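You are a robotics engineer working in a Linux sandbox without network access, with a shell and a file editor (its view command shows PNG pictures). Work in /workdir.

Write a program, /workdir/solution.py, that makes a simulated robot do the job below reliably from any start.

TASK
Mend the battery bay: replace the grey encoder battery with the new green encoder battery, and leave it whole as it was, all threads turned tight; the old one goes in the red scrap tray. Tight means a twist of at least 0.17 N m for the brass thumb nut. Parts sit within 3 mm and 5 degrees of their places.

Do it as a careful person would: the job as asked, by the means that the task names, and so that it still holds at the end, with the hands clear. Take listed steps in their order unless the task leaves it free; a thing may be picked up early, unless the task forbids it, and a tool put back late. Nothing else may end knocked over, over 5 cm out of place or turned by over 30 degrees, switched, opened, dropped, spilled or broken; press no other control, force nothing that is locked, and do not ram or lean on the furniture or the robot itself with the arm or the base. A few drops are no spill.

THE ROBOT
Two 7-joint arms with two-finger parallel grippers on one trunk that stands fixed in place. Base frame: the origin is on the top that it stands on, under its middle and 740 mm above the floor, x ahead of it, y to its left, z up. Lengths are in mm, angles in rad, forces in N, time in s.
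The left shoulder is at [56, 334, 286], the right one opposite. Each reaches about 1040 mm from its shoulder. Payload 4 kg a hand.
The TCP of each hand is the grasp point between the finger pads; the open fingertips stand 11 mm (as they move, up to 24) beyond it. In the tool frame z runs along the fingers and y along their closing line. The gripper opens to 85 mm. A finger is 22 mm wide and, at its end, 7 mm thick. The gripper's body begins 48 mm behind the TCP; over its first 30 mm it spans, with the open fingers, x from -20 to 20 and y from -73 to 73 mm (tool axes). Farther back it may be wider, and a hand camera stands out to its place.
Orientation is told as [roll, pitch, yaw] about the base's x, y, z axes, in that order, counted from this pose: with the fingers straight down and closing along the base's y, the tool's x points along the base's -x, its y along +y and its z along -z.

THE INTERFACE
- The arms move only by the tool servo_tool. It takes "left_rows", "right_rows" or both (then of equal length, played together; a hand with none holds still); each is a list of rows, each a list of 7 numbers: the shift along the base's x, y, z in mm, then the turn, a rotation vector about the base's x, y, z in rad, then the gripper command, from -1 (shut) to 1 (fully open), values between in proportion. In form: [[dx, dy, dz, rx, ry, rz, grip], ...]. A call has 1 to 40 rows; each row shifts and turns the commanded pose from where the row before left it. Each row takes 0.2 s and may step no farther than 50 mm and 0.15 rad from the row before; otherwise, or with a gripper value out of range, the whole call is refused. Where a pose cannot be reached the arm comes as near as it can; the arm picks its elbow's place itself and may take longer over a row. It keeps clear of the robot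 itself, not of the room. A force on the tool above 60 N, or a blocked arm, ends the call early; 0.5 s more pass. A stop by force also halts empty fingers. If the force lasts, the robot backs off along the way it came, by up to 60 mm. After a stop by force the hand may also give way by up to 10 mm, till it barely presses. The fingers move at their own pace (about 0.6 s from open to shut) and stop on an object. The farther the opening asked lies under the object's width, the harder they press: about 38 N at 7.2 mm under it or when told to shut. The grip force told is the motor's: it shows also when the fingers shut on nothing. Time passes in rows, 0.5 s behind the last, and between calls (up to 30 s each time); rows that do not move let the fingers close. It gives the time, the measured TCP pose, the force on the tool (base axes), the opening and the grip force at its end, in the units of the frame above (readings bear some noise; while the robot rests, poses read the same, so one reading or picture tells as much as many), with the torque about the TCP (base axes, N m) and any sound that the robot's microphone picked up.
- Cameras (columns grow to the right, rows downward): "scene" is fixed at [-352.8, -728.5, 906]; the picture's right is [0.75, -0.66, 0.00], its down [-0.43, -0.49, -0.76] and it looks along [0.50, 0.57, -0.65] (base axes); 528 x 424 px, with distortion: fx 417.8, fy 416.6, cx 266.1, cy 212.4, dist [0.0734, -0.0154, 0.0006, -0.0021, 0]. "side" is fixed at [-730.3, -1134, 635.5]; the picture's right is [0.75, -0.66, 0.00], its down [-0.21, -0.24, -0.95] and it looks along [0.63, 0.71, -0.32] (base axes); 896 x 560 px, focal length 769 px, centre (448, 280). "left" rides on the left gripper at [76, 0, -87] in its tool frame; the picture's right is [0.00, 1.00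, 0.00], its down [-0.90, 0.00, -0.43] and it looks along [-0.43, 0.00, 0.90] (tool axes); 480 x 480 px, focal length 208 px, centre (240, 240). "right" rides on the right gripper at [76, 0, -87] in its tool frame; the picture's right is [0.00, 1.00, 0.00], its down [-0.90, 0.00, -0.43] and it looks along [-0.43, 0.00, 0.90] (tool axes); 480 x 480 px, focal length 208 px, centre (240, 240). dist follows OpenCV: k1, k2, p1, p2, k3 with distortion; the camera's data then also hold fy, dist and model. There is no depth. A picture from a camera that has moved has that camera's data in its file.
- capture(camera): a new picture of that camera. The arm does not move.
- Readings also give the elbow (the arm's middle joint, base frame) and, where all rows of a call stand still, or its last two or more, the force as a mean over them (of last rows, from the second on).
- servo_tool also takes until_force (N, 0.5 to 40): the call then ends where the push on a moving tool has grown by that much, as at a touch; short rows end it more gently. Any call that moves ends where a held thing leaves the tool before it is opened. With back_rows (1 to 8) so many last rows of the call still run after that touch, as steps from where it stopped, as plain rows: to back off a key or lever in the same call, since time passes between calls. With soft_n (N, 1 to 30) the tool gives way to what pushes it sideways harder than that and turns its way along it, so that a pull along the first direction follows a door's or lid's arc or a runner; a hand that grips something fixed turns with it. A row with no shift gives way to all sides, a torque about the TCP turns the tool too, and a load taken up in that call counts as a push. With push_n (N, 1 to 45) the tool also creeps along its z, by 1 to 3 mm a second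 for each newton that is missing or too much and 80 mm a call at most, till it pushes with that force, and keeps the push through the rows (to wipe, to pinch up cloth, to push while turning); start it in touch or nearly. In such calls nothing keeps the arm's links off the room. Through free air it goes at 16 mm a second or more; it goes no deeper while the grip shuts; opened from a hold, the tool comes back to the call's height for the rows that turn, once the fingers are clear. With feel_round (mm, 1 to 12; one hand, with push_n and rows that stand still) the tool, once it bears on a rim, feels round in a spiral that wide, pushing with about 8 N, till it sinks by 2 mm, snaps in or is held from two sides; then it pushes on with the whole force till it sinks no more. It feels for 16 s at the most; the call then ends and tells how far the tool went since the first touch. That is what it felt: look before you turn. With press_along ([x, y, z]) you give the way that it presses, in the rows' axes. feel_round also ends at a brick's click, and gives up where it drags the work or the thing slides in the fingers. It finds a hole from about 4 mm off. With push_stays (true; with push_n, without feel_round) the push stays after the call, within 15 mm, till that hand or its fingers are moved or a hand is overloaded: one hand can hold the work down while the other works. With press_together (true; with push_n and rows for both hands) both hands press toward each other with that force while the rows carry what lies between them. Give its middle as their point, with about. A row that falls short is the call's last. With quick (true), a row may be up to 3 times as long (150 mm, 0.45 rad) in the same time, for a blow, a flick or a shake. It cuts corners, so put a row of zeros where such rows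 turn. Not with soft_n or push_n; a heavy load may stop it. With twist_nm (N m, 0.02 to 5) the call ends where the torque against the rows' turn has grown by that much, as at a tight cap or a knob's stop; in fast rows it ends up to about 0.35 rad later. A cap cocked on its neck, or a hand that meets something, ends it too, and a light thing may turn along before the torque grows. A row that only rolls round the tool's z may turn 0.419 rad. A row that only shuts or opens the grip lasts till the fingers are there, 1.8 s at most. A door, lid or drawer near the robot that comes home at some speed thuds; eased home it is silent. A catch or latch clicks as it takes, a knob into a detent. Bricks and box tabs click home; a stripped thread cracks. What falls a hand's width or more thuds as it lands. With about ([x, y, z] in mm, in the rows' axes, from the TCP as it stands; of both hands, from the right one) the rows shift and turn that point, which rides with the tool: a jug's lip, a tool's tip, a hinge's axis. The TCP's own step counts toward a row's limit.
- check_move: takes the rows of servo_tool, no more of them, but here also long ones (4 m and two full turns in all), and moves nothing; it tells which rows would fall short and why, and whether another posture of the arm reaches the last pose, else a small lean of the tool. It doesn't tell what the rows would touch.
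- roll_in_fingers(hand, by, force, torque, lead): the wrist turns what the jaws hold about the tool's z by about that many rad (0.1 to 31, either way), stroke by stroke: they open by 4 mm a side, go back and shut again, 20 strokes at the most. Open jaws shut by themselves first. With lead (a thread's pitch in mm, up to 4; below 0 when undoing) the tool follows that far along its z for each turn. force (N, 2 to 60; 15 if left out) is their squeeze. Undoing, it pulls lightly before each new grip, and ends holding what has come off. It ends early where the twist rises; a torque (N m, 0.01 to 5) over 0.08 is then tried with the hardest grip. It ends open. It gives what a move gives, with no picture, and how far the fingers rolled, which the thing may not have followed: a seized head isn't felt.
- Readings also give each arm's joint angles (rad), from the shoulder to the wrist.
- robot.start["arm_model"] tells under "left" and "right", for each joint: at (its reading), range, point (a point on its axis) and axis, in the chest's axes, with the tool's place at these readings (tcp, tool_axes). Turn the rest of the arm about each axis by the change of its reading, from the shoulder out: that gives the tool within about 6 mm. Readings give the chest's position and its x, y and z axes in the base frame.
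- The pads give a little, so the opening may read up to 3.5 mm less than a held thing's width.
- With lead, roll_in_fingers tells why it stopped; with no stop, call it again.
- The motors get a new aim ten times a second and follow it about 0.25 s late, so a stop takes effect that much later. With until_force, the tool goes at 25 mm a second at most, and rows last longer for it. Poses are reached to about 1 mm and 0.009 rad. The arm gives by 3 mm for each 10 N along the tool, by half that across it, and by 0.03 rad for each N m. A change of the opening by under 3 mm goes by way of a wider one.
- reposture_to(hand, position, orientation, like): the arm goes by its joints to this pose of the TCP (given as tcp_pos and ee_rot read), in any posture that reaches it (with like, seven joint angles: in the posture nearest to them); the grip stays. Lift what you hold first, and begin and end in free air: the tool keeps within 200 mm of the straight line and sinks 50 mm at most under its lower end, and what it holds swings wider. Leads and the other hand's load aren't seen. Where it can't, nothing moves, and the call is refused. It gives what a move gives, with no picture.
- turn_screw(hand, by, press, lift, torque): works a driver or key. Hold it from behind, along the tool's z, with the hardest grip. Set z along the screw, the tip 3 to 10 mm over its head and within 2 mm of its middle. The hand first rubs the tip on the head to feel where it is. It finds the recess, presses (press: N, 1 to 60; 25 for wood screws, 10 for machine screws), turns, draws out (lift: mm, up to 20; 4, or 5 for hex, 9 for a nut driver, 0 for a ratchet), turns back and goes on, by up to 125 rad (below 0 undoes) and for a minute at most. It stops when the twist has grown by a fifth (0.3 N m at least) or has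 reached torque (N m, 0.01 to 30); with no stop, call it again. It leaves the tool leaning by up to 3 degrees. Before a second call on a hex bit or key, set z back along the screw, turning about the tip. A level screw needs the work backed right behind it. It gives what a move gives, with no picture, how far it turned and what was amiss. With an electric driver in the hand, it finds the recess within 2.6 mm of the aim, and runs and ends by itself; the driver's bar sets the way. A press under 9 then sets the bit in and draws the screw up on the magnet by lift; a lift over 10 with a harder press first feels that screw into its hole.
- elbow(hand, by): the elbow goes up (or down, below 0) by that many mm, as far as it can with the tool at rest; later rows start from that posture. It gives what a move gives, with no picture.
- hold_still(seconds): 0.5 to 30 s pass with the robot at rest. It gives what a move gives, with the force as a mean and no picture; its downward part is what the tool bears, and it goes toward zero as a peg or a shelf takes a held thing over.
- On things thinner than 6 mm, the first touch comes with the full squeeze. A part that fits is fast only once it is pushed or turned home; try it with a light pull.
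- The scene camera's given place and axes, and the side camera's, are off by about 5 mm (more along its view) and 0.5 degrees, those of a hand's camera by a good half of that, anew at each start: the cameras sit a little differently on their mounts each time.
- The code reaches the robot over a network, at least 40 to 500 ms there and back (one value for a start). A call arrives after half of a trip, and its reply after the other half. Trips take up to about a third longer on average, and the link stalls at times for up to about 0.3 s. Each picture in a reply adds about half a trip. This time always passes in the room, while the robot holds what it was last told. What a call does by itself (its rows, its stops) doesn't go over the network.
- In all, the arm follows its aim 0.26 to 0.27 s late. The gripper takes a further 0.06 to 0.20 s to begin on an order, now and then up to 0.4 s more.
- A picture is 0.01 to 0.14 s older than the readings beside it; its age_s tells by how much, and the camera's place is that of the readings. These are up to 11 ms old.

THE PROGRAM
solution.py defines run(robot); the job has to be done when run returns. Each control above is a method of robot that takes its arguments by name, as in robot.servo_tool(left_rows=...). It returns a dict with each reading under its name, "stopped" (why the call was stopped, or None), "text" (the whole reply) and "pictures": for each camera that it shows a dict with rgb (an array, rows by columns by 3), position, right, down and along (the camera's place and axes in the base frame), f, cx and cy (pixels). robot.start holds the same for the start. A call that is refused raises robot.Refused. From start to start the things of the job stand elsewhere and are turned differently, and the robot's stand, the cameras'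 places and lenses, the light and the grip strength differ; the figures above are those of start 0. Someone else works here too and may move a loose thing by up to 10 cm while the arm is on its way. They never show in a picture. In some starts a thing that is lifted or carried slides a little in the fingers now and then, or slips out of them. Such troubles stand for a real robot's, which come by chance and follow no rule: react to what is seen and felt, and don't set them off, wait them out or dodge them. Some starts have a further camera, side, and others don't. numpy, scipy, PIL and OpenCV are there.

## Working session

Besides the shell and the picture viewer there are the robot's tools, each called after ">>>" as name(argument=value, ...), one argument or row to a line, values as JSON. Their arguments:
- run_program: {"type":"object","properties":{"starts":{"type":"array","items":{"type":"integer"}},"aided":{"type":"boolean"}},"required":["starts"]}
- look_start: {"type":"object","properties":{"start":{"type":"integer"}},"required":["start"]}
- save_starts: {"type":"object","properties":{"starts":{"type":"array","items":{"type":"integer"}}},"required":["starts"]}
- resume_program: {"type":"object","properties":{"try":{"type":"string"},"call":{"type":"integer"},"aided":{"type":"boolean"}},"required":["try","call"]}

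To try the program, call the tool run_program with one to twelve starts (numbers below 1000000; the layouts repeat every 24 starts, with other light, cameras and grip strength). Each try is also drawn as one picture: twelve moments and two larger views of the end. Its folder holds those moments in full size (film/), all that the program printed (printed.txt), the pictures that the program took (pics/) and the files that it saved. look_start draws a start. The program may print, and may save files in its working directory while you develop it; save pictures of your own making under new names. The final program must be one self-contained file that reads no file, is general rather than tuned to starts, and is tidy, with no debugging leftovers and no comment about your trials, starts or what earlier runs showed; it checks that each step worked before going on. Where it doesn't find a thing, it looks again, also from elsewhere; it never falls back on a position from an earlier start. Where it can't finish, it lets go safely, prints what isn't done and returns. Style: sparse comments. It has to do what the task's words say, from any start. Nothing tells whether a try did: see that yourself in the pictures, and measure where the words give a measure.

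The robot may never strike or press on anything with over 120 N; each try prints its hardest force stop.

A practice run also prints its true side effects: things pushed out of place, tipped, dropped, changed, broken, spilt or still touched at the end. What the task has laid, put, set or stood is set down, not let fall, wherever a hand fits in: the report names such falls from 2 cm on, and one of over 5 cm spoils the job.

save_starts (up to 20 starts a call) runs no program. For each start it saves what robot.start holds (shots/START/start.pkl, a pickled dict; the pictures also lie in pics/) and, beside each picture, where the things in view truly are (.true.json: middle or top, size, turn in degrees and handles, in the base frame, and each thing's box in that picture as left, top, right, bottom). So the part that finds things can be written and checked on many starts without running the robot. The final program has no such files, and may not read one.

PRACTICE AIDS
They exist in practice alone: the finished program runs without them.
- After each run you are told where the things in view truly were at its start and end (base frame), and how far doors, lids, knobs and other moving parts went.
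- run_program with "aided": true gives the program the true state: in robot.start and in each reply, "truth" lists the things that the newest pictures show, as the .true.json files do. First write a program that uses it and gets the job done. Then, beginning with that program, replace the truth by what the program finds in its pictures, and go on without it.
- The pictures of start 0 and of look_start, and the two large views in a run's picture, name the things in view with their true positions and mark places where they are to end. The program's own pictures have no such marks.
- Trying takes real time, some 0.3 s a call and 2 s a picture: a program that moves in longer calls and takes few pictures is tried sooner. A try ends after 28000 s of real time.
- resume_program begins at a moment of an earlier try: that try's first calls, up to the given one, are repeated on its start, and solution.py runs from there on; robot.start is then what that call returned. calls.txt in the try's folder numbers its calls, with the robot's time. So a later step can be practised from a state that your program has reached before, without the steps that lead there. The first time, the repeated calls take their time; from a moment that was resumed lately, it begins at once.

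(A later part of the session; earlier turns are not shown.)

```bash
cd /workdir/dev; cat p1_geo.py
```

```text
"""Mend the battery bay: swap the encoder battery, refit the cover and tighten both thumb nuts.

Lengths are in mm and angles in degrees unless named otherwise; poses are 4 x 4 matrices.
"""
import itertools
from contextlib import suppress
from typing import NamedTuple

import cv2
import numpy as np
from numpy.linalg import inv, norm
from scipy.ndimage import map_coordinates
from scipy.optimize import least_squares, minimize
from scipy.spatial.transform import Rotation

TIGHT_NM = 0.34
PITCH = 1.0
STUD_SPACING = 112.0
FINGER_WIDTH = 22.0
TRAVEL_Z = 152.0
BENCH_MIDDLE, BENCH_DEPTH = 105.0, 335.0
DOWN = np.diag([-1.0, 1.0, -1.0, 1.0])


class Setback(Exception):
    """A step went wrong in a way that another try may mend; the penalty counts against the pose aimed at."""
    penalty = 6


class OutOfReach(Setback):
    penalty = 50


class Failure(Exception):
    """The job cannot be finished."""


# ---------------------------------------------------------------- geometry

def frame(place=(0, 0, 0), yaw=0.0, pitch=0.0, roll=0.0):
    pose = np.eye(4)
    pose[:3, :3] = Rotation.from_euler("xyz", [roll, pitch, yaw], degrees=True).as_matrix()
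    pose[:3, 3] = place
    return pose


def upright(place, yaw):
    return frame(place, yaw) @ DOWN


def shifted(pose, by):
    return frame(by) @ pose


def raised(pose, by):
    return shifted(pose, (0, 0, by))


def at_height(pose, z):
    return raised(pose, z - pose[2, 3])


def backed(hand, by):
    return hand @ frame((0, 0, -by))


def hovering(hand):
    """The hand drawn back and up to the height at which it travels."""
    return shifted(hand, max(0.0, TRAVEL_Z - hand[2, 3]) * np.r_[-0.7 * hand[:2, 2], 1])


def apply(pose, points):
    """The points under a pose, or under each of a stack of poses."""
    moved = np.asarray(points, float) @ np.swapaxes(pose[..., :3, :3], -1, -2)
    return moved + (pose[:3, 3] if pose.ndim == 2 else pose[:, None, :3, 3])


def wrap(angle):
    return (angle + 180) % 360 - 180


def heading(pose):
    return np.degrees(np.arctan2(-pose[..., 0, 1], pose[..., 1, 1]))


def lean(hand):
    return np.degrees(np.arccos(np.clip(-hand[..., 2, 2], -1, 1)))


def turn_between(a, b):
    return Rotation.from_matrix(b[:3, :3] @ a[:3, :3].T).as_rotvec()


def distance(a, b):
    return norm(a[:3, 3] - b[:3, 3])


def angle(a, b):
    return np.degrees(norm(turn_between(a, b)))


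def between(a, b):
    """Closely spaced poses on the straight way from a to b."""
    share = np.linspace(0, 1, 2 + int(max(distance(a, b) / 12, angle(a, b) / 8)))[:, None]
    poses = np.tile(np.eye(4), (len(share), 1, 1))
    poses[:, :3, :3] = Rotation.from_rotvec(share * turn_between(a, b)).as_matrix() @ a[:3, :3]
    poses[:, :3, 3] = a[:3, 3] + share * (b[:3, 3] - a[:3, 3])
    return poses


def ring(radius, z, count=32):
    a = np.arange(count) * 2 * np.pi / count
    return np.c_[radius * np.cos(a), radius * np.sin(a), np.full(count, float(z))]


def slab(length, width, low, high, radius=0.0):
    return np.vstack([ring(radius, z, 12 if radius else 1) + [x * (length / 2 - radius), y * (width / 2 - radius), 0]
                      for x in (-1, 1) for y in (-1, 1) for z in (low, high)])


def rectangle_edges(length, width, z, spacing=3.0):
    """Rows of point and direction along a level rectangle."""
    xs = np.linspace(2 - length / 2, length / 2 - 2, int(length / spacing))
    ys = np.linspace(2 - width / 2, width / 2 - 2, int(width / spacing * 1.5))
    return np.array([[x, s * width / 2, z, 1, 0, 0] for s in (-1, 1) for x in xs]
                    + [[s * length / 2, y, z, 0, 1, 0] for s in (-1, 1) for y in ys])


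def circle_edges(x, z, radius):
    unit = ring(1, 0, 24)
    return np.c_[unit * radius + [x, 0, z], -unit[:, 1], unit[:, 0], unit[:, 2]]


def slid(pose, x, y, yaw):
    """The pose shifted and turned about the vertical through it."""
    return frame(pose[:3, 3] + [x, y, 0], yaw) @ shifted(pose, -pose[:3, 3])


def level_poses(place, span, step, yaws):
    shifts = np.arange(-span, span + 0.1, step)
    offsets = np.array([(x, y, 0) for x in shifts for y in shifts])
    poses = np.repeat([frame(place, yaw) for yaw in yaws], len(offsets), 0)
    poses[:, :3, 3] += np.tile(offsets, (len(yaws), 1))
    return poses


def on_bench(places):
    return (places[..., 0] > -80) & (places[..., 0] < BENCH_DEPTH) & (abs(places[..., 1]) < 400)


def outside(excess):
    return norm(np.maximum(excess, 0), axis=-1) + np.minimum(excess.max(-1), 0)


def box_gap(points, pose, half):
    return outside(abs((points - pose[:3, 3]) @ pose[:3, :3]) - half)


def rod_gap(points, a, b, radius):
    length = norm(np.subtract(b, a))
    offset, axis = points - np.add(a, b) / 2, np.subtract(b, a) / length
    return outside(np.stack([norm(np.cross(offset, axis), axis=-1) - radius, abs(offset @ axis) - length / 2], -1))


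def fingertip(opening):
    """How far the fingertips stand beyond the TCP."""
    return np.sqrt(57.15 ** 2 - (opening / 2 - 5.3) ** 2) - 33.0


def hand_balls(opening):
    """The hand as rows of x, y, z and radius in the tool frame."""
    y, tip = opening / 2, fingertip(opening)
    finger = [(7.5, y + 3.5, tip - 3.5, 3.7), (0, y + 3.5, tip - 3.5, 3.7), (6, y + 5, tip - 13, 5),
              (5, y + 6, tip - 24, 6.5), (4, y + 10, tip - 39, 10), (5, y + 18, tip - 57, 15),
              (8, 52 + y / 4, y / 2.5 - 88, 12), (0, 20, -70, 22)]
    balls = [(a * x, b * y, z, r) for x, y, z, r in finger for a in (-1, 1) for b in (-1, 1)]
    balls += [(0, 0, z, 39) for z in range(-100, -280, -30)] + [(0, 0, -310, 56), (74, 0, -104, 23)]
    return np.array(balls + [(52, y, -150, 18) for y in (-32, 0, 32)])


# ---------------------------------------------------------------- the things

BLACK, WHITE, STEEL, BENCH = (0.33, 0.33, 0.33), (1.15, 1.15, 1.15), (0.75, 0.76, 0.79), (0.9, 0.9, 0.9)
GREY, GREEN, BRASS = (0.64, 0.65, 0.68), (0.34, 0.68, 0.42), (0.8, 0.6, 0.2)
RED, BLUE, DULL_BRASS = (0.75, 0.24, 0.22), (0.22, 0.32, 0.6), (0.45, 0.34, 0.12)
UPRIGHT, ON_SIDE, ON_END, UPSIDE_DOWN = frame(), frame(roll=90), frame(pitch=90), frame(roll=180)


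class Floor(NamedTuple):
    place: np.ndarray
    colour: tuple


class Grasp(NamedTuple):
    hand: np.ndarray
    width: float
    cost: float


class Targets(NamedTuple):
    poses: np.ndarray
    costs: np.ndarray
    lean: float
    taken_again: bool = False
    cramped: bool = False


class Thing:
    """A loose thing. Its origin is the middle of the block that the fingers take it by.

    The outline is that of its part with the given hue. Its parts are convex and stacked along its z.
    Each attitude comes with the turn after which it looks the same again. Others can lie on its deck.
    The grain is the step in which it is sought.
    """
    half = None
    hue = None
    outline = None
    parts = None
    attitudes = None
    deck = None
    symmetry = 180
    grain = 2.0
    grip_depth = 19.0
    plain_turn = 90
    closing_axes = [frame(yaw=yaw) for yaw in (0, 180)]

    def __init__(self, name):
        self.name = name
        self.pose = None
        self.seated = False
        self.fallen = False

    def lose(self):
        self.pose, self.seated, self.fallen = None, False, True

    def boxes(self):
        return [(np.eye(4), self.half)]

    def corners(self):
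        """Points spread over the thing's outside."""
        return np.vstack([apply(pose, list(itertools.product(*[np.linspace(-h, h, 2 + int(h / 12)) for h in half])))
                          for pose, half in self.boxes()])

    def resting(self, pose, floor=0.0):
        return raised(pose, floor - apply(pose, self.corners())[:, 2].min())

    def like(self, pose, other):
        """Of the poses in which the thing looks the same, the one nearest to another."""
        return min((pose @ frame(yaw=yaw) for yaw in range(0, 360, self.symmetry)), key=lambda same: angle(same, other))

    def width(self, axis):
        return 2 * norm(self.half * axis)

    def spin(self, grasp):
        """A turn that changes nothing about the thing but lines it up with a grasp."""
        return UPRIGHT

    def plain_grasp(self, side):
        """The upright grasp with which the arm of that side best seats the thing."""
        hand = backed(upright((0, 0, 0), 90 + self.plain_turn * side), self.grip_depth)
        return Grasp(hand, self.width(hand[:3, 1]), 0)

    def grasps(self, pose, pitches=(0, 15, -15, 30, -30, 45, -45), cramped=False):
        """Ways to take the thing at a pose, with the hand in the thing's frame; if cramped, also skewed and off centre."""
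        axes = [turn for turn in self.closing_axes if abs((pose @ turn)[2, 1]) < 0.3]
        skews, offsets = ((0, 22, -22), (0, 0.2, -0.2, 0.37, -0.37)) if cramped else ((0,), (0,))
        for turn, pitch, skew, offset in itertools.product(axes, (0,) if self.seated else pitches, skews, offsets):
            hand = inv(pose) @ frame(pose[:3, 3], heading(pose @ turn) + skew, pitch) @ DOWN
            width, aside, slope = self.width(turn[:3, 1]), offset * self.width(hand[:3, 0]), np.radians(abs(pitch))
            height = self.half[2] + aside * (pose @ hand)[2, 0]
            above_floor = fingertip(width) + (2 + FINGER_WIDTH / 2 * np.sin(slope) - height) / np.cos(slope)
            if above_floor < fingertip(width) + 5:
                yield Grasp(hand @ frame((aside, 0, -max(self.grip_depth, above_floor))), width,
                            (abs(pitch) + abs(skew)) / 6 + width / 10 + 10 * abs(offset))


class Nut(Thing):
    half = np.array([12.0, 12.0, 8.0])
    hue = "brass"
    symmetry = 2
    grain = 1.0
    parts = [(ring(3, -8.1), DULL_BRASS), (np.vstack([ring(7.5, -8), ring(7.5, -3)]), BRASS),
             (np.vstack([ring(12.5, -3), ring(12.5, 7), ring(11.5, 8)]), BRASS), (ring(3, 8.1), DULL_BRASS)]
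    attitudes = [(UPRIGHT, 2), (ON_SIDE, 360), (UPSIDE_DOWN, 2)]
    outline = np.vstack([ring(12.9, -5), ring(12.9, 6.3), ring(11.3, 8)])
    closing_axes = [frame(yaw=yaw) for yaw in range(0, 360, 30)] + [ON_SIDE, inv(ON_SIDE)]
    entry = 18.0

    def __init__(self, name, side):
        super().__init__(name)
        self.seat = frame((side * STUD_SPACING / 2, 0, 90))
        self.rise = 0.0

    def corners(self):
        return np.vstack([ring(7.5, -8, 8), ring(12.5, -3, 8), ring(12.5, 8, 8)])

    def spin(self, grasp):
        return frame(yaw=90 - heading(grasp.hand)) if abs(grasp.hand[2, 1]) < 0.5 else UPRIGHT


class Battery(Thing):
    half = np.array([26.0, 15.0, 12.5])
    outline = np.vstack([slab(52.4, 30.4, -3.3, 8.3, 4.5), slab(49.8, 27.8, 8.3, 11.3, 3.2),
                         slab(43.8, 21.8, 11.3, 12.7)])
    shell = np.vstack([slab(46, 24, -6, 12.5), slab(50, 28, -5, 11.6, 2), slab(52, 30, -3, 9.5, 3)])
    attitudes = [(UPRIGHT, 180), (ON_SIDE, 360), (ON_END, 360), (UPSIDE_DOWN, 180)]
    grip_depth = 22.0
    plain_turn = 0
    closing_axes = [frame(yaw=yaw) for yaw in range(0, 360, 90)] + [ON_SIDE, inv(ON_SIDE)]
    seat = frame((0, 0, 62.5))
    entry = 12.0

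    def __init__(self, name, colour, hue=None):
        super().__init__(name)
        self.hue = hue
        self.parts = [(slab(52, 30, -12.5, -6), BLACK), (self.shell, colour), (slab(40, 19, 12.5, 12.6), WHITE)]


class Cover(Thing):
    half = np.array([17.0, 7.0, 7.0])
    edges = np.vstack([rectangle_edges(140, 46, -7, 4.0), circle_edges(-STUD_SPACING / 2, -7, 3.6),
                       circle_edges(STUD_SPACING / 2, -7, 3.6)])
    deck = (-9.5, (70.0, 23.0, 2.5), STEEL)
    seat = frame((0, 0, 89))
    entry = 22.0

    def boxes(self):
        return super().boxes() + [(frame((0, 0, -9.5)), np.array([70.0, 23.0, 2.5]))]


class Tray(Thing):
    half = np.array([60.0, 55.0, 12.5])
    hue = "red"
    outline = slab(121, 111, -10.5, 11, 10)
    deck = (-10.5, (60.0, 55.0, 2.0), RED)

    def boxes(self):
        walls = [(frame((s * 57.5, 0, 0)), np.array([2.5, 55, 12.5])) for s in (-1, 1)]
        walls += [(frame((0, s * 52.5, 0)), np.array([60, 2.5, 12.5])) for s in (-1, 1)]
        return walls


class Leaflet:
    """The leaning card behind the bay; its frame has x into the card and z up its slope."""
    slope = 18.0
    half = np.array([40.0, 230.0, 140.0])

    def __init__(self, x, y, yaw):
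        self.foot = frame((x, 0, 0), yaw) @ frame((0, y, 0), pitch=self.slope)
        self.pose = self.foot @ frame((self.half[0], 0, self.half[2]))

    def hides(self, eye, point):
        a, b = apply(inv(self.foot), [eye, point])
        if a[0] * b[0] >= 0:
            return False
        hit = a + (b - a) * a[0] / (a[0] - b[0])
        return abs(hit[1]) < self.half[1] - 15 and hit[2] < 2 * self.half[2]
```

```bash
cd /workdir/dev; cat p3_arm.py
```

```text
# ---------------------------------------------------------------- the arms

UPPER_ARM, FOREARM, HAND_LENGTH = 420.8, 314.3, 310.0
ELBOW_LIMIT_X = 180.0
BEHIND_MAST = ((-158, 0, 105), (-295, 0, 720), 130)
STILL = [0.0] * 6


def steps_between(a, b, step):
    count = int(np.ceil(max(distance(a, b) / step, angle(a, b) / 8, 1)))
    return [np.r_[b[:3, 3] - a[:3, 3], turn_between(a, b)] / count] * count


def rolls(by, step=11.3):
    count = int(np.ceil(max(abs(by) / step, 1)))
    return [[0, 0, 0, 0, 0, np.radians(by) / count]] * count


class Arm:
    def __init__(self, robot, name):
        self.robot, self.name = robot, name
        self.side = 1 if name == "left" else -1
        foot = robot.start["arm_model"][name]["point"][0]
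        self.shoulder = np.add(robot.start["chest position"], [foot[0], foot[1], 0])
        self.mount = np.zeros(6)
        self.bay = None
        self.opening = 85.0
        self.load = None
        self.grasp = None
        self.read(robot.start)

    def read(self, reply):
        self.pose = frame(reply[self.name + "_tcp_pos"], *np.degrees(reply[self.name + "_ee_rot"])[::-1]) @ DOWN
        self.elbow, self.torque, self.width, self.joints = (
            np.array(reply[f"{self.name}_{key}"]) for key in ("elbow", "torque", "grip_width", "joint angles"))
        self.stopped, self.text = reply["stopped"], reply["text"]
        if self.load and self.width < self.opening + 1.2:
            lost, self.load = self.load, None
            lost.lose()
            raise Setback(f"the {lost.name} slipped out of the fingers")

    def mirrored(self, x, y, z, yaw):
        """An upright pose, given for the left arm, as this arm takes it."""
        return upright((x, self.side * y, z), self.side * yaw)

    def posture(self, hands):
        """Joint angles for a stack of poses with the elbow right above the arm's line, and which are in reach."""
        wrist = hands[:, :3, 3] - HAND_LENGTH * hands[:, :3, 2] - self.shoulder
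        bearing = np.arctan2(wrist[:, 1], wrist[:, 0])
        cosine = ((wrist ** 2).sum(1) - UPPER_ARM ** 2 - FOREARM ** 2) / (2 * UPPER_ARM * FOREARM)
        bend = np.arccos(np.clip(cosine, -1, 1))
        stoop = (np.arctan2(norm(wrist[:, :2], axis=1), wrist[:, 2])
                 - np.arctan2(FOREARM * np.sin(bend), UPPER_ARM + FOREARM * np.cos(bend)))
        rest = Rotation.from_euler("ZY", np.c_[bearing, stoop + bend]).inv().as_matrix() @ hands[:, :3, :3]
        forward, sideways = rest[:, 0, 2], rest[:, 1, 2]
        swivel = np.arctan2(sideways, forward) * (forward > 0.2)
        rest = Rotation.from_euler("Z", -swivel[:, None]).as_matrix() @ rest
        flex, roll = np.arctan2(rest[:, 0, 2], rest[:, 2, 2]), np.arctan2(-rest[:, 1, 0], -rest[:, 1, 1])
        joints = np.c_[-self.side * bearing, stoop, 0 * bend, bend, self.side * swivel, flex, self.side * roll]
        # A hand that leans sideways on a straight wrist throws the elbow out.
        steady = (forward > 0.2) | (abs(sideways) < 0.15)
        elbow = UPPER_ARM * np.c_[np.sin(stoop) * np.cos(bearing), np.sin(stoop) * np.sin(bearing), np.cos(stoop)]
        forearm = self.shoulder + np.linspace(elbow, wrist, 12)
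        clear = (forearm[0, :, 0] < ELBOW_LIMIT_X) & (rod_gap(forearm, *BEHIND_MAST).min(0) > 0)
        return joints, (abs(bend - 1.4) < 1.05) & (abs(flex) < 1.95) & (abs(roll) < 2.92) & steady & clear

    def strain(self, hand):
        """A cost for postures near a joint's limit or with the wrist straight."""
        bend, _, flex, roll = self.posture(hand[None])[0][0, 3:]
        return 30 * max(bend - 2.2, 0) + 2 * max(abs(roll) - 1.8, 0) + 12 * max(0.35 - flex, 0)

    def neutral(self, place):
        """The heading at which the last joint is in the middle of its range."""
        return np.degrees(np.arctan2(self.shoulder[1] - place[1], self.shoulder[0] - place[0]))

    def turning(self, place, start, end):
        """Upright poses at a place that lead from one pose's heading to another's, the way that the wrist allows."""
        offsets = []
        for hand in (start, end):
            neutral = self.neutral(backed(hand, HAND_LENGTH)[:3, 3])
            offsets.append(np.clip(wrap(heading(hand) - neutral) + wrap(neutral - self.neutral(place)), -145, 145))
        return np.array([upright(place, self.neutral(place) + offset)
                         for offset in np.linspace(*offsets, 2 + int(np.ptp(offsets) / 15))])

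    def servo(self, rows, **options):
        grip = float(np.clip(self.opening / 42.5 - 1, -1, 1))
        for first in range(0, len(rows), 40):
            batch = [[*map(float, row), grip] for row in rows[first:first + 40]]
            self.read(self.robot.servo_tool(**{self.name + "_rows": batch}, **options))
            if self.stopped:
                return

    def grip(self, opening):
        if opening != self.opening:
            self.opening = opening
            self.servo([STILL])

    def move(self, goal, tolerance=3.0, step=30.0, **options):
        """Go straight to a pose through free air."""
        for _ in range(3):
            if distance(self.pose, goal) < tolerance and angle(self.pose, goal) < 0.6 * tolerance:
                return
            self.servo(steps_between(self.pose, goal, step), **options)
            if self.stopped and "left the tool" not in self.stopped:
                raise Setback(f"the {self.name} hand met something")
            if not self.stopped and distance(self.pose, goal) > 15:
                break
        if distance(self.pose, goal) > tolerance + 3 or angle(self.pose, goal) > 4:
            raise OutOfReach(f"the {self.name} hand fell short of its goal")

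    def touch(self, goal, force=3.5, step=1.5):
        """Go slowly toward a pose; tells whether something was met."""
        self.servo(steps_between(self.pose, goal, step), until_force=force)
        return bool(self.stopped)

    def swing(self, goal, share=1.0):
        """Go to a pose by the joints, bringing the elbow that share of the way back above the arm's line."""
        orientation = Rotation.from_matrix((goal @ DOWN)[:3, :3]).as_euler("xyz")
        like = self.joints + share * (self.posture(goal[None])[0][0] - self.joints)
        self.read(self.robot.reposture_to(hand=self.name, position=goal[:3, 3].tolist(),
                                          orientation=orientation.tolist(), like=like.tolist()))
        if self.stopped or distance(self.pose, goal) > 10:
            raise Setback(f"the {self.name} arm was held up")

    def tuck(self):
        """Bring a strayed elbow back as far as there is a way for it."""
        for share in (1.0, 0.5, 0.25):
            with suppress(self.robot.Refused):
                if abs(self.joints[2]) > 0.25:
                    self.swing(self.pose, share)
        if self.elbow[0] > ELBOW_LIMIT_X + 20 and abs(self.joints[2]) > 0.5:
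            raise Setback(f"the {self.name} elbow is too near the wall")

    def glide(self, goal, tolerance=3.0):
        """Go straight to a pose, leaning in stages so that the elbow cannot stray far."""
        for stage in np.array_split(between(self.pose, goal)[1:], 1 + int(abs(lean(goal) - lean(self.pose)) / 10)):
            self.tuck()
            self.move(stage[-1], tolerance)
        self.tuck()

    def look(self):
        return View(self.robot.capture(camera=self.name)["pictures"][self.name], self.mount)


# ---------------------------------------------------------------- planning

FINGER_ROOM = 13.0
CAMERA_POST = [((0, 0, 0), (0, 0, 48), 55), ((0, 0, 0), (0, 0, 90), 42), ((-8, 0, 105), (-145, 0, 720), 22)]
CAMERA_BRACKET = (frame((-13, 0, 96.5)), np.array([90.0, 29.0, 11.5]))
BAY_PLATE, BAY_HOUSING = (88.0, 58.0, 5.0), (73.0, 42.0, 50.0)
BAY_LEVELS = (0.0, 5.0, 50.0, 77.0, 94.0)
BAY_PARTS = [((0, 0, 0), BAY_HOUSING)] + [((s * STUD_SPACING / 2, 0, z), half) for s in (-1, 1)
                                          for z, half in ((63.5, (7, 7, 13.5)), (86, (3, 3, 8.5)))]


def crowding(gap, wanted):
    return 12 * np.maximum(0, 1 - gap / wanted) ** 2


class Cell:
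    """What is known of the surroundings, and where a hand fits among them."""

    def __init__(self, arms, things):
        self.arms, self.things = arms, things
        self.bay = None
        self.leaflet = None
        self.tried = []
        self.rods = list(CAMERA_POST)
        for arm in arms:
            foot = arm.shoulder * [1, 1, 0]
            self.rods += [(foot, arm.shoulder + [0, 0, 150], 51), (foot - [45, 0, 0], foot + [-45, 0, 85], 38),
                          (arm.shoulder - [0, 0, 50], arm.shoulder + [0, 0, 50], 62)]

    def hubs(self):
        """Places above the bench with room for the hand to turn."""
        return [np.array([x, y, TRAVEL_Z]) for x, y in (self.bay[:2, 3], (BENCH_MIDDLE, -140), (BENCH_MIDDLE, 140))]

    def gap(self, points, ignored):
        """How far points are from everything but the bench top and one thing."""
        boxes = [CAMERA_BRACKET] + [(self.bay @ frame(place), half) for place, half in BAY_PARTS]
        boxes += [(thing.pose @ pose, half) for thing in self.things if thing is not ignored and thing.pose is not None
                  for pose, half in thing.boxes()]
        gaps = [box_gap(points, *box) for box in boxes] + [rod_gap(points, *rod) for rod in self.rods]
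        gaps += [BENCH_DEPTH - points[..., 0], box_gap(points, self.leaflet.pose, self.leaflet.half) - 6]
        return np.min(gaps, 0)

    def floor(self, place, ignored):
        """What a thing at that place would lie on."""
        tops = [(self.bay, BAY_PLATE, BLUE), (self.bay, BAY_HOUSING, BLUE)]
        for thing in self.things:
            if thing is not ignored and thing.pose is not None and thing.deck:
                tops.append((raised(thing.pose, thing.deck[0]), *thing.deck[1:]))
        z, colour = max([(0.0, BENCH)] + [(pose[2, 3] + half[2], colour) for pose, half, colour in tops
                                          if box_gap(np.r_[place[:2], pose[2, 3]], pose, half) <= 0])
        return Floor(np.r_[place[:2], z], colour)

    def in_sight(self, view, places, thing):
        """Which of the places could hold the thing and are open to a view."""
        pixels = view.project(places) - view.centre
        past_fingers = pixels[:, 1] < 12 + np.maximum(abs(pixels[:, 0]) - 130, 0) / 2
        seen = past_fingers & (abs(pixels) < view.centre - 12).all(1)
        seen &= on_bench(places) & (norm(places - view.eye, axis=1) < 420)
        rays = places[seen] + np.linspace(0, 0.9, 10)[:, None, None] ** 2 * (view.eye - places[seen])
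        seen[seen] = self.gap(rays, thing).min(0) > 2
        return seen

    def scan(self, view, thing, floors, span, cell):
        """The best match of a thing that may lie any way up within a span of one of the floors' places."""
        rough = []
        tinted = thing.hue and cv2.dilate(view.mask(thing.hue), np.ones((61, 61), np.uint8))
        for floor in floors:
            patch = Patch(view, thing, floor, span, cell)
            allowed = self.in_sight(view, patch.places, thing)
            if thing.hue:
                allowed &= sample(tinted, 2 * view.project(patch.places)) > 0
            if allowed.any():
                rough += [patch.rough_match(*attitude, allowed) for attitude in thing.attitudes]
        rough = sorted((match for match in rough if match.agreement > FAIR), key=lambda match: -match.score)
        fine = [refined(view, thing, match.pose, self.floor(match.pose[:3, 3], thing)) for match in rough[:8]]
        return best_match(match for match in fine if self.in_sight(view, match.pose[None, :3, 3], thing)[0])

    def search(self, view, thing):
        """Scan a view for a thing closely about its place, and first all over if that is not known."""
        near = thing.pose
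        if near is None:
            floors = [Floor(np.array([x, y, 0.0]), BENCH) for x in range(-10, 360, 120) for y in range(-360, 361, 120)]
            decks = [other.pose for other in self.things if other.deck and other.pose is not None]
            floors += [self.floor(pose[:3, 3], thing) for pose in (self.bay, *decks)]
            near = self.scan(view, thing, floors, 64, 2.0).pose
        if near is None:
            return NO_MATCH
        return self.scan(view, thing, [self.floor(near[:3, 3], thing)], 24, thing.grain)

    def room(self, arm, way, opening, thing=None, grasp=None):
        """The least room about the hand, and about what it holds, along a stack of poses."""
        if not arm.posture(way)[1].all():
            return -np.inf
        balls = hand_balls(opening)
        if grasp:
            balls = np.vstack([balls, np.insert(apply(inv(grasp.hand), thing.corners()), 3, 0, axis=1)])
        return (self.gap(apply(way, balls[:, :3]), thing) - balls[:, 3]).min()

    def route(self, arm, start, goal):
        """A way between two hovering poses: a turn on the spot and the stops that follow it."""
        hubs, routes = self.hubs(), []
        for first, *others in [*zip([start[:3, 3], goal[:3, 3], *hubs]), *itertools.permutations(hubs, 2)]:
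            turn = arm.turning(first, start, goal)
            stops = [arm.turning(place, goal, goal)[0] for place in others] + [goal]
            way = np.vstack([between(start, turn[0]), turn, *map(between, [turn[-1], *stops], stops)])
            room = self.room(arm, way, arm.width, arm.load, arm.load and arm.grasp)
            if room > 6:
                return turn, stops
            routes.append((room, turn, stops))
        return max(routes[2:], key=lambda route: route[0])[1:]

    def access_cost(self, arm, hand, thing, grasp, needed=1.0):
        """The cost of opening the fingers at a pose and carrying the thing between there and a hub."""
        hover, least = hovering(hand), np.inf
        for way, opening, held in ((hand[None], grasp.width + FINGER_ROOM, None),
                                   (between(hand, hover), grasp.width + FINGER_ROOM, None),
                                   (between(backed(hand, 35), hover), grasp.width, grasp)):
            least = min(least, self.room(arm, way, opening, thing, held))
            if least < needed:
                return np.inf
        penalty = sum(cost for other, cost in self.tried if distance(hand, other) < 20 and angle(hand, other) < 10)
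        for hub in sorted(self.hubs(), key=lambda hub: norm(hub - hover[:3, 3])):
            room = self.room(arm, between(hover, arm.turning(hub, hover, hover)[0]), grasp.width, thing, grasp)
            if room > min(least, 7) - 1 and penalty < 2 * OutOfReach.penalty:
                return crowding(min(least, room), 18) + arm.strain(hand) + penalty
        return np.inf

    def retake_cost(self, arm, thing, pose):
        """The cost of taking a thing up again where it was laid, by a grasp that helps to right it if need be."""
        tilt = lean(pose @ DOWN)
        if tilt < 45:
            pose, grasps = frame(pose[:3, 3], heading(pose)), [thing.plain_grasp(arm.side)]
        else:
            grasps = [grasp for grasp in thing.grasps(pose, (30, -30)) if lean(grasp.hand) < tilt - 25]
        return min([np.inf] + [self.access_cost(arm, pose @ grasp.hand, thing, grasp) for grasp in grasps[:2]])

    def choose_target(self, arm, thing, grasp, hand, targets):
        """The cheapest of the targets for a thing so held, as (cost, pose)."""
        poses = targets.poses @ thing.spin(grasp)
        hands = poses @ grasp.hand
        costs = targets.costs + lean(hands) / 6 + abs(wrap(heading(hands) - heading(hand))) / 60
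        usable = np.flatnonzero((lean(hands) < targets.lean + 5) & (abs(hands[:, 2, 1]) < 0.2) & arm.posture(hands)[1])
        best = np.inf, None
        for i in usable[np.argsort(costs[usable])][:300]:
            if costs[i] > best[0] - 0.5:
                break
            cost = costs[i] + self.access_cost(arm, hands[i], thing, grasp)
            if cost < best[0] and targets.taken_again:
                cost += self.retake_cost(arm, thing, poses[i])
            if cost < best[0]:
                best = cost, poses[i]
        return best

    def choose_grasp(self, thing, targets, active):
        """The arm and grasp that take the thing to one of the targets most easily, or None."""
        picks, plans = [], []
        for arm, grasp in itertools.product(self.arms, thing.grasps(thing.pose, cramped=targets.cramped)):
            access = self.access_cost(arm, thing.pose @ grasp.hand, thing, grasp, -3.0 if targets.cramped else 1.0)
            picks.append((grasp.cost + access + 10 * (arm is not active), arm, grasp))
        for cost, arm, grasp in sorted(picks, key=lambda pick: pick[0]):
            if cost == np.inf or len(plans) == 4:
                break
            onward = self.choose_target(arm, thing, grasp, thing.pose @ grasp.hand, targets)[0]
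            if onward < np.inf:
                plans.append((cost + onward, arm, grasp))
        return min(plans, key=lambda plan: plan[0])[1:] if plans else None

    def spots(self, thing, attitudes):
        """Free places on the bench for a thing, near the bay and well apart from the rest."""
        poses = level_poses(thing.resting(self.bay)[:3, 3], 288, 16, heading(self.bay) + np.arange(0, 180, 30))
        poses = poses[abs(poses[:, 0, 3] - BENCH_DEPTH / 2) < BENCH_DEPTH / 2 - 20]
        points = apply(poses, thing.corners())
        gaps = np.minimum(self.gap(points, thing), box_gap(points, self.bay, BAY_PLATE) + 4).min(1)
        costs = crowding(gaps, 40) + norm(poses[:, :3, 3] - self.bay[:3, 3], axis=1) / 40
        costs += ((poses[:, 0, 3] - BENCH_MIDDLE) / 50) ** 2
        poses, costs = poses[gaps > 12] @ inv(thing.resting(UPRIGHT)), costs[gaps > 12]
        ways = [(frame(yaw=yaw) @ thing.resting(attitude), cost) for attitude, cost in attitudes for yaw in (0, 180)]
        return Targets(np.vstack([poses @ way for way, _ in ways]), np.hstack([costs + cost for _, cost in ways]), 45,
                       taken_again=True)
```

```bash
cd /workdir/dev; cat p4_job.py
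```

```text
# ---------------------------------------------------------------- the job

STATIONS = [(150, 740, 400, 0), (180, 520, 410, -45), (215, 330, 420, -90), (165, 120, 340, 180)]
OVERVIEWS = [(150, -90, 280, 180), (110, 0, 280, 150), (120, -150, 300, 130)]
THREAD_TURNS = 6.0
GENTLE_SQUEEZE = 2.4
NUT_OPEN, NUT_LIGHT, NUT_HARD = 34.0, 18.5, 13.0

# Ways to lay a thing down, with their costs; from a tipped one it settles on its base.
LAYINGS = [[(UPRIGHT, 0)],
           [(frame(roll=tip), 0) for tip in (-30, 30)] + [(frame(pitch=tip), 0) for tip in (-30, 30)],
           [(frame(roll=sense * roll), roll / 4) for sense in (-1, 1) for roll in (90, 105)],
           [(ON_END, 0), (inv(ON_END), 0)],
           [(UPSIDE_DOWN, 0)]]


class Job:
    def __init__(self, robot):
        self.troubles = (Setback, robot.Refused)
        self.arms = [Arm(robot, "right"), Arm(robot, "left")]
        self.arm = None
        self.aim = None
        self.stations = {}
        self.nuts = [Nut("right thumb nut", 1), Nut("left thumb nut", -1)]
        self.cover, self.tray = Cover("cover"), Tray("scrap tray")
        self.old, self.new = Battery("grey battery", GREY), Battery("green battery", GREEN, "green")
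        self.cell = Cell(self.arms, [*self.nuts, self.cover, self.old, self.new, self.tray])
        for thing in (*self.nuts, self.cover, self.old):
            thing.seated = True

    def steps(self):
        return ([(f"find the bay with the {arm.name} hand", self.survey, arm) for arm in self.arms]
                + [(f"find the {thing.name}", self.locate, thing) for thing in (self.new, self.tray)]
                + [(f"take off the {nut.name}", self.remove_nut, nut) for nut in self.nuts]
                + [("take off the cover", self.take_off, self.cover),
                   ("put the grey battery in the scrap tray", self.scrap, self.old),
                   ("fit the green battery", self.fit_battery, self.new),
                   ("refit the cover", self.fit_cover, self.cover)]
                + [(f"refit and tighten the {nut.name}", self.fit_nut, nut) for nut in self.nuts]
                + [("check the scrap tray", self.check_scrap, self.old)])

    def persist(self, step, subject):
        self.cell.tried.clear()
        for _ in range(10):
            self.aim = None
            try:
                return step(subject)
            except self.troubles as trouble:
                print(f"Setback: {trouble}")
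                if self.aim is not None:
                    self.cell.tried.append((self.aim, getattr(trouble, "penalty", Setback.penalty)))
                self.draw_back()
        raise Failure("too many setbacks")

    def draw_back(self):
        with suppress(*self.troubles):
            self.arm.move(hovering(self.arm.pose), step=10)

    # ------------------------------------------------------------ getting about

    def walk(self, arm, last):
        """Swing an arm from station to station between its resting place and the bench."""
        stations = [arm.mirrored(*station) for station in STATIONS]
        if arm not in self.stations:
            x, y = arm.pose[:2, 3]
            arm.move(upright((min(x - 30, 260), y, 400), heading(arm.pose)), tolerance=8)
            self.stations[arm] = int(np.argmin([distance(arm.pose, station) for station in stations]))
            arm.swing(stations[self.stations[arm]])
        while self.stations[arm] != last:
            self.stations[arm] += 1 if last > self.stations[arm] else -1
            arm.swing(stations[self.stations[arm]])

    def rest(self, arm):
        if arm is self.arm and self.cell.leaflet:
            self.travel(arm.mirrored(*STATIONS[-1]))
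        self.walk(arm, 0)

    def use(self, arm):
        if arm is not self.arm:
            self.rest(self.arms[arm is self.arms[0]])
            self.arm = arm
        self.walk(arm, len(STATIONS) - 1)
        if arm.bay is not None:
            self.cell.bay = arm.bay
            for thing in self.cell.things:
                if thing.seated:
                    thing.pose = arm.bay @ thing.seat

    def travel(self, goal):
        """Go to a hovering pose, making the turn on the spot wherever there is room for it."""
        arm = self.arm
        start = hovering(arm.pose)
        arm.move(start, step=20)
        if distance(start, goal) < 12 and angle(start, goal) < 12 and abs(arm.joints[2]) < 0.25:
            return arm.move(goal)
        turn, stops = self.cell.route(arm, start, goal)
        arm.glide(turn[0], tolerance=5)
        if len(turn) > 2:
            arm.swing(turn[-1])
        for stop in stops:
            arm.glide(stop)

    # ------------------------------------------------------------ looking

    def survey(self, arm):
        self.use(arm)
        views = [arm.look()]
        for overview in OVERVIEWS:
            arm.move(arm.mirrored(*overview))
            views.append(arm.look())
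            bay = sight_bay(views[::-1])
            if bay is not None:
                break
        else:
            raise Setback("the battery bay was not seen")
        x, y = bay[0, 3], bay[1, 3] * arm.side
        for go, *where in ((arm.move, x, y, 160, 180), (arm.swing, x, y - 30, 150, 90), (arm.move, x + 10, y, 150, 0)):
            go(arm.mirrored(*where))
            views.append(arm.look())
        arm.mount, arm.bay = calibrate(views[1:], bay, self.nuts)
        views[0].remount(arm.mount)
        self.cell.leaflet = sight_leaflet(views[:-2])
        self.use(arm)
        for view in views:
            self.notice(view)

    def sight(self, thing, view):
        """The best match of a thing in a view; one that has fallen may lie any way up, and on top of others."""
        twins = [other.pose for other in self.cell.things
                 if other is not thing and type(other) is type(thing) and other.pose is not None]

        def allowed(place):
            return (on_bench(place) and not self.cell.leaflet.hides(view.eye, place)
                    and all(rod_gap(twin[:3, 3], place, view.eye, 0) > 18 for twin in twins))

        floors = [thing.seat[2, 3] - thing.resting(UPRIGHT)[2, 3]] if thing.seated else [0.0]
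        if thing is self.cover and thing.fallen:
            floors = BAY_LEVELS
        match = best_match(sight_upright(view, thing, allowed, floor) for floor in floors)
        if thing.parts and not thing.seated and (thing.fallen or not thing.hue):
            drawn = self.cell.search(view, thing)
            if drawn.agreement > FAIR and (match.pose is None or drawn.pose[2, 2] < 0.9
                                           or distance(drawn.pose, match.pose) > 3.5):
                match = drawn
        pose = match.pose
        if pose is not None and thing.pose is not None:
            pose = thing.like(pose, thing.pose)
        if thing is self.new and match.agreement > GOOD and pose[2, 2] > 0.9 and label_sense(view, pose) < -0.06:
            pose = slid(pose, 0, 0, 180)
        return match._replace(pose=pose)

    def notice(self, view):
        """Keep track of the things that lie about; tells whether one of them has been moved."""
        moved = False
        for thing in (self.new, self.tray):
            if not thing.seated and not thing.fallen and thing is not self.arm.load:
                match = self.sight(thing, view)
                if match.agreement > GOOD:
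                    moved |= thing.pose is None or distance(match.pose, thing.pose) > 10
                    thing.pose = match.pose
        return moved

    def confirm(self, thing):
        """Look again at a loose thing that the hand is above."""
        before = thing.pose
        thing.pose = self.sight(thing, self.arm.look()).pose
        if thing.pose is None or distance(before, thing.pose) > 7 or angle(before, thing.pose) > 12:
            raise Setback(f"the {thing.name} is not where it was")

    def look_round(self):
        """Views of the bench, first from where the hand is."""
        x = self.cell.bay[0, 3]
        for arm in sorted(self.arms, key=lambda arm: arm is not self.arm):
            self.use(arm)
            yield arm.look()
            lookouts = [arm.mirrored(*lookout) for lookout in (
                (x, -120, 170, 90), (x, 0, 170, 90), (x, 0, 200, 180), (x, -150, 200, 180), (x, -150, 200, 0),
                (x, 0, 200, 0), (30, -160, 170, 90), (x + 60, -250, 200, 90))]
            while lookouts:
                lookouts.sort(key=lambda lookout: distance(arm.pose, lookout) + angle(arm.pose, lookout))
                lookout = lookouts.pop(0)
                if self.cell.room(arm, lookout[None], 85) > 10:
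                    self.travel(lookout)
                    yield arm.look()

    def locate(self, thing):
        """Look round for a thing whose place is not known."""
        if thing.pose is not None:
            return
        best = NO_MATCH
        for view in self.look_round():
            best = max(best, self.sight(thing, view), key=lambda match: match.agreement)
            if best.agreement > GOOD:
                break
        if best.agreement < GOOD and thing.parts and not thing.fallen:
            thing.lose()
            raise Setback(f"the {thing.name} was not seen standing on the bench")
        if best.pose is None:
            raise Failure(f"the {thing.name} is nowhere to be seen")
        thing.pose = best.pose

    # ------------------------------------------------------------ handling

    def descend(self, hand):
        """Bring the open fingers down round a thing."""
        self.arm.move(backed(hand, 24), tolerance=2.0, step=5, until_force=10)
        if not self.arm.touch(hand, force=6, step=3):
            self.arm.move(hand, tolerance=0.9)
        elif distance(self.arm.pose, hand) > 6:
            raise Setback("the fingers met something on their way down")

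    def take(self, thing, arm, grasp):
        self.use(arm)
        self.aim = thing.pose @ grasp.hand
        arm.grip(grasp.width + FINGER_ROOM)
        self.travel(hovering(self.aim))
        if not thing.seated:
            self.confirm(thing)
            arm.move(backed(thing.pose @ grasp.hand, 40), step=5, until_force=10)
            self.confirm(thing)
        self.descend(thing.pose @ grasp.hand)
        miss = (inv(thing.pose @ grasp.hand) @ arm.pose)[:3, 3] * [1, 0, 1]
        arm.grip(grasp.width - 10)
        if abs(arm.width - grasp.width) > 4:
            arm.grip(grasp.width + FINGER_ROOM)
            raise Setback(f"the fingers did not get the {thing.name}")
        self.lift(thing, grasp._replace(hand=grasp.hand @ frame(miss)))

    def lift(self, thing, grasp):
        arm, seated = self.arm, thing.seated
        arm.load, arm.grasp, thing.seated = thing, grasp, False
        if seated and arm.touch(raised(arm.pose, thing.entry), force=25, step=3):
            raise Setback(f"the {thing.name} did not come free")
        arm.grip(arm.width - GENTLE_SQUEEZE)
        arm.move(hovering(arm.pose), step=20)

    def pick(self, thing, targets):
        """Get hold of the thing in a way that suits one of the targets; tells whether there is such a way."""
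        arm = self.arm
        if arm.load is thing:
            return self.cell.choose_target(arm, thing, arm.grasp, arm.pose, targets)[1] is not None
        self.locate(thing)
        plan = self.cell.choose_grasp(thing, targets, arm)
        if plan:
            self.take(thing, *plan)
        return plan is not None

    def release(self):
        arm = self.arm
        arm.load.pose, arm.load = arm.pose @ inv(arm.grasp.hand), None
        arm.grip(arm.grasp.width + FINGER_ROOM)

    def carry(self, targets):
        """Carry the load to above one of the targets, and give that one."""
        arm = self.arm
        target = self.cell.choose_target(arm, arm.load, arm.grasp, arm.pose, targets)[1]
        if target is None:
            raise Setback(f"there is no room to put the {arm.load.name} down")
        self.aim = target @ arm.grasp.hand
        self.travel(hovering(self.aim))
        return target

    def set_down(self, targets):
        arm, thing = self.arm, self.arm.load
        target = self.carry(targets)
        hand = target @ arm.grasp.hand
        if self.notice(arm.look()):
            raise Setback("something on the bench has been moved")
        arm.move(backed(hand, 36), step=20)
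        if not arm.touch(backed(hand, -8), step=2) or distance(arm.pose, hand) > 14:
            raise Setback(f"the {thing.name} did not come down where it should")
        self.release()
        thing.pose = target
        arm.move(hovering(hand), step=20)
        thing.pose = self.sight(thing, arm.look()).pose

    def relay(self, thing):
        """Put a thing on a free spot, as nearly upright as a grasp allows; tells whether one does."""
        for cramped, attitudes in itertools.product((False, True), LAYINGS if thing.fallen else LAYINGS[:1]):
            spots = self.cell.spots(thing, attitudes)._replace(cramped=cramped)
            if self.pick(thing, spots):
                self.set_down(spots)
                return True
        return False

    def lay_aside(self, thing):
        if self.relay(thing):
            return
        for other in [] if self.arm.load else (*self.nuts, self.cover, self.new):
            loose = other is not thing and not other.seated and other.pose is not None
            if loose and distance(other.pose, thing.pose) < 110 and self.relay(other):
                raise Setback(f"the {other.name} was in the way of the {thing.name}")
        raise Failure(f"no hand fits round the {thing.name}")

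    def take_off(self, thing):
        self.lay_aside(thing)
        self.locate(thing)

    def fetch(self, thing, targets):
        """Pick a thing up for the targets, first laying it down in a better way if need be."""
        for _ in range(4):
            if self.pick(thing, targets):
                return
            self.lay_aside(thing)
            self.cell.tried.append((self.aim, Setback.penalty))
        raise Setback(f"the {thing.name} still lies awkwardly")

    def seats(self, thing, yaws):
        return Targets(np.array([self.cell.bay @ thing.seat @ frame(yaw=yaw) for yaw in yaws]), np.zeros(len(yaws)), 0)

    def insert(self, targets, short=0.0):
        """Lower the load into its seat, feeling for it where it catches, until it is that short of home."""
        arm, thing = self.arm, self.arm.load
        hand = self.carry(targets) @ arm.grasp.hand
        arm.move(raised(hand, thing.entry), tolerance=0.8, step=10)
        arm.grip(arm.width - 6.5)
        arm.touch(raised(hand, short - 4), force=4)
        for attempt in range(5):
            if attempt:
                arm.servo([STILL] * 3, push_n=8, feel_round=4)
            if arm.pose[2, 3] < hand[2, 3] + short + 2 or (thing is self.new and "heard: snap" in arm.text):
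                return
        self.lay_aside(thing)
        raise Setback(f"the {thing.name} did not go in and needs a new grip")

    # ------------------------------------------------------------ the thumb nuts

    def stroke(self, nut, sense, squeeze, step=11.3, **options):
        """Take a new grip on a nut on its stud and give it half a turn; sense 1 undoes it."""
        arm = self.arm
        middle = upright(nut.pose[:3, 3] + [0, 0, nut.grip_depth + nut.rise], 90 * arm.side)
        arm.grip(NUT_OPEN)
        if distance(arm.pose, middle) > 12 or abs(arm.joints[2]) > 0.9:
            self.travel(hovering(middle))
            self.descend(middle)
        arm.servo(rolls(-90 * sense - wrap(heading(arm.pose) - heading(middle))))
        arm.move(slid(middle, 0, 0, -90 * sense), tolerance=1.2)
        arm.grip(squeeze)
        if abs(arm.width - 2 * nut.half[0]) > 3.5:
            if arm.width < squeeze + 1:
                nut.lose()
            arm.grip(NUT_OPEN)
            raise Setback(f"the fingers did not get the {nut.name}")
        arm.servo(rolls(180 * sense, step), **options)
        nut.rise = np.clip(nut.rise + sense * PITCH / 2, 0, THREAD_TURNS * PITCH)

    def remove_nut(self, nut):
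        arm = self.arm
        for count in range(24 if nut.seated else 0):
            self.stroke(nut, 1, NUT_LIGHT if count else NUT_HARD, twist_nm=0.8)
            if count >= 2 * THREAD_TURNS and not arm.touch(raised(arm.pose, 5), force=6, step=1):
                self.lift(nut, nut.plain_grasp(arm.side))
                break
        if nut.seated:
            raise Failure(f"the {nut.name} does not come off")
        self.take_off(nut)

    def start_nut(self, nut):
        self.fetch(nut, self.seats(nut, range(0, 360, 30)))
        arm = self.arm
        self.insert(self.seats(nut, [90 * arm.side - 90 - heading(self.cell.bay)]), short=THREAD_TURNS * PITCH)
        arm.servo(rolls(90) + rolls(-180), push_n=4)
        arm.load, nut.seated, nut.pose, nut.rise = None, True, self.cell.bay @ nut.seat, THREAD_TURNS * PITCH

    def fit_nut(self, nut):
        if not nut.seated:
            self.start_nut(nut)
        arm = self.arm
        for count in range(20):
            self.stroke(nut, -1, NUT_LIGHT, 11.3 if nut.rise > PITCH else 7, twist_nm=0.12,
                        **({"push_n": 4} if count < 2 else {}))
            if arm.stopped and nut.rise < 2 * PITCH and self.tighten():
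                if self.standing_proud(nut) < 2.5:
                    return self.draw_back()
                break
        self.remove_nut(nut)
        raise Setback(f"the {nut.name} did not run down tight")

    def standing_proud(self, nut):
        """Feel how far a nut's top is above where it belongs."""
        arm = self.arm
        top = upright(nut.pose[:3, 3] + [0, 0, nut.half[2] + fingertip(8)], heading(arm.pose))
        arm.move(raised(top, 10), tolerance=2, step=10)
        arm.grip(8)
        arm.touch(raised(top, -3), force=3, step=1)
        proud = arm.pose[2, 3] - top[2, 3]
        arm.move(raised(top, 10), step=10)
        return proud

    def tighten(self):
        """Turn the gripped nut on in small steps until it takes the twist asked for."""
        arm, twists = self.arm, [0.0] * 3
        arm.grip(NUT_HARD)
        while np.mean(twists[-3:]) < TIGHT_NM and wrap(heading(arm.pose) - 90 * arm.side) > -110:
            arm.servo(rolls(-2.0))
            twists.append(arm.torque[2])
        arm.grip(NUT_OPEN)
        return np.mean(twists[-3:]) >= TIGHT_NM

    # ------------------------------------------------------------ the batteries and the cover

    def in_tray(self, battery):
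        self.locate(self.tray)
        middle = self.cell.floor(self.tray.pose[:3, 3], battery).place
        poses = frame(middle, heading(self.tray.pose)) @ level_poses((0, 0, 0), 12, 12, range(0, 360, 30))
        poses = np.vstack([poses @ battery.resting(attitude)
                           for attitude in (UPRIGHT, ON_SIDE, inv(ON_SIDE), ON_END, inv(ON_END), UPSIDE_DOWN)])
        return Targets(poses, norm(poses[:, :3, 3] - middle, axis=1) / 2 - 5 * (poses[:, 2, 2] - 1), 45)

    def scrapped(self, battery):
        return battery.pose is not None and (abs(inv(self.tray.pose) @ battery.pose)[:3, 3] < [42, 37, 22]).all()

    def scrap(self, battery):
        self.fetch(battery, self.in_tray(battery))
        self.set_down(self.in_tray(battery))
        self.locate(battery)
        if not self.scrapped(battery):
            raise Setback(f"the {battery.name} is not in the scrap tray")

    def check_scrap(self, battery):
        for view in self.look_round() if self.scrapped(battery) else []:
            if self.cell.in_sight(view, battery.pose[None, :3, 3] + [0, 0, 12], battery)[0]:
                self.notice(view)
                battery.pose = self.sight(battery, view).pose
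                self.locate(battery)
                break
        if not self.scrapped(battery):
            self.scrap(battery)

    def leave_seated(self, thing):
        self.release()
        seat = self.cell.bay @ thing.seat
        thing.seated, thing.pose = True, seat
        self.arm.move(raised(hovering(self.arm.pose), 15), step=10)
        seen = self.sight(thing, self.arm.look()).pose
        if seen is None or distance(seen, seat) > 4 or angle(thing.like(seen, seat), seat) > 5:
            thing.lose()
            raise Setback(f"the {thing.name} is not in its place")

    def fit_battery(self, battery):
        self.fetch(battery, self.seats(battery, [0]))
        self.insert(self.seats(battery, [0]))
        self.arm.servo([STILL] * 6, push_n=18)
        self.leave_seated(battery)

    def fit_cover(self, cover):
        self.fetch(cover, self.seats(cover, [0, 180]))
        self.insert(self.seats(cover, [0, 180]))
        self.leave_seated(cover)

    def finish(self):
        """Put down whatever is still held and take the hands away."""
        arm = self.arm
        with suppress(Failure, *self.troubles):
            if arm.load:
                self.lay_aside(arm.load)
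        with suppress(*self.troubles):
            if arm.load:
                arm.touch(at_height(arm.pose, 20), step=4)
                self.release()
            self.rest(arm)


def run(robot):
    job = Job(robot)
    steps = job.steps()
    try:
        while steps:
            job.persist(*steps[0][1:])
            steps.pop(0)
        print("The battery bay is mended.")
    except Failure as failure:
        print(f"Stopped: {failure}. Not done: {'; '.join(step[0] for step in steps)}.")
    finally:
        job.finish()
```

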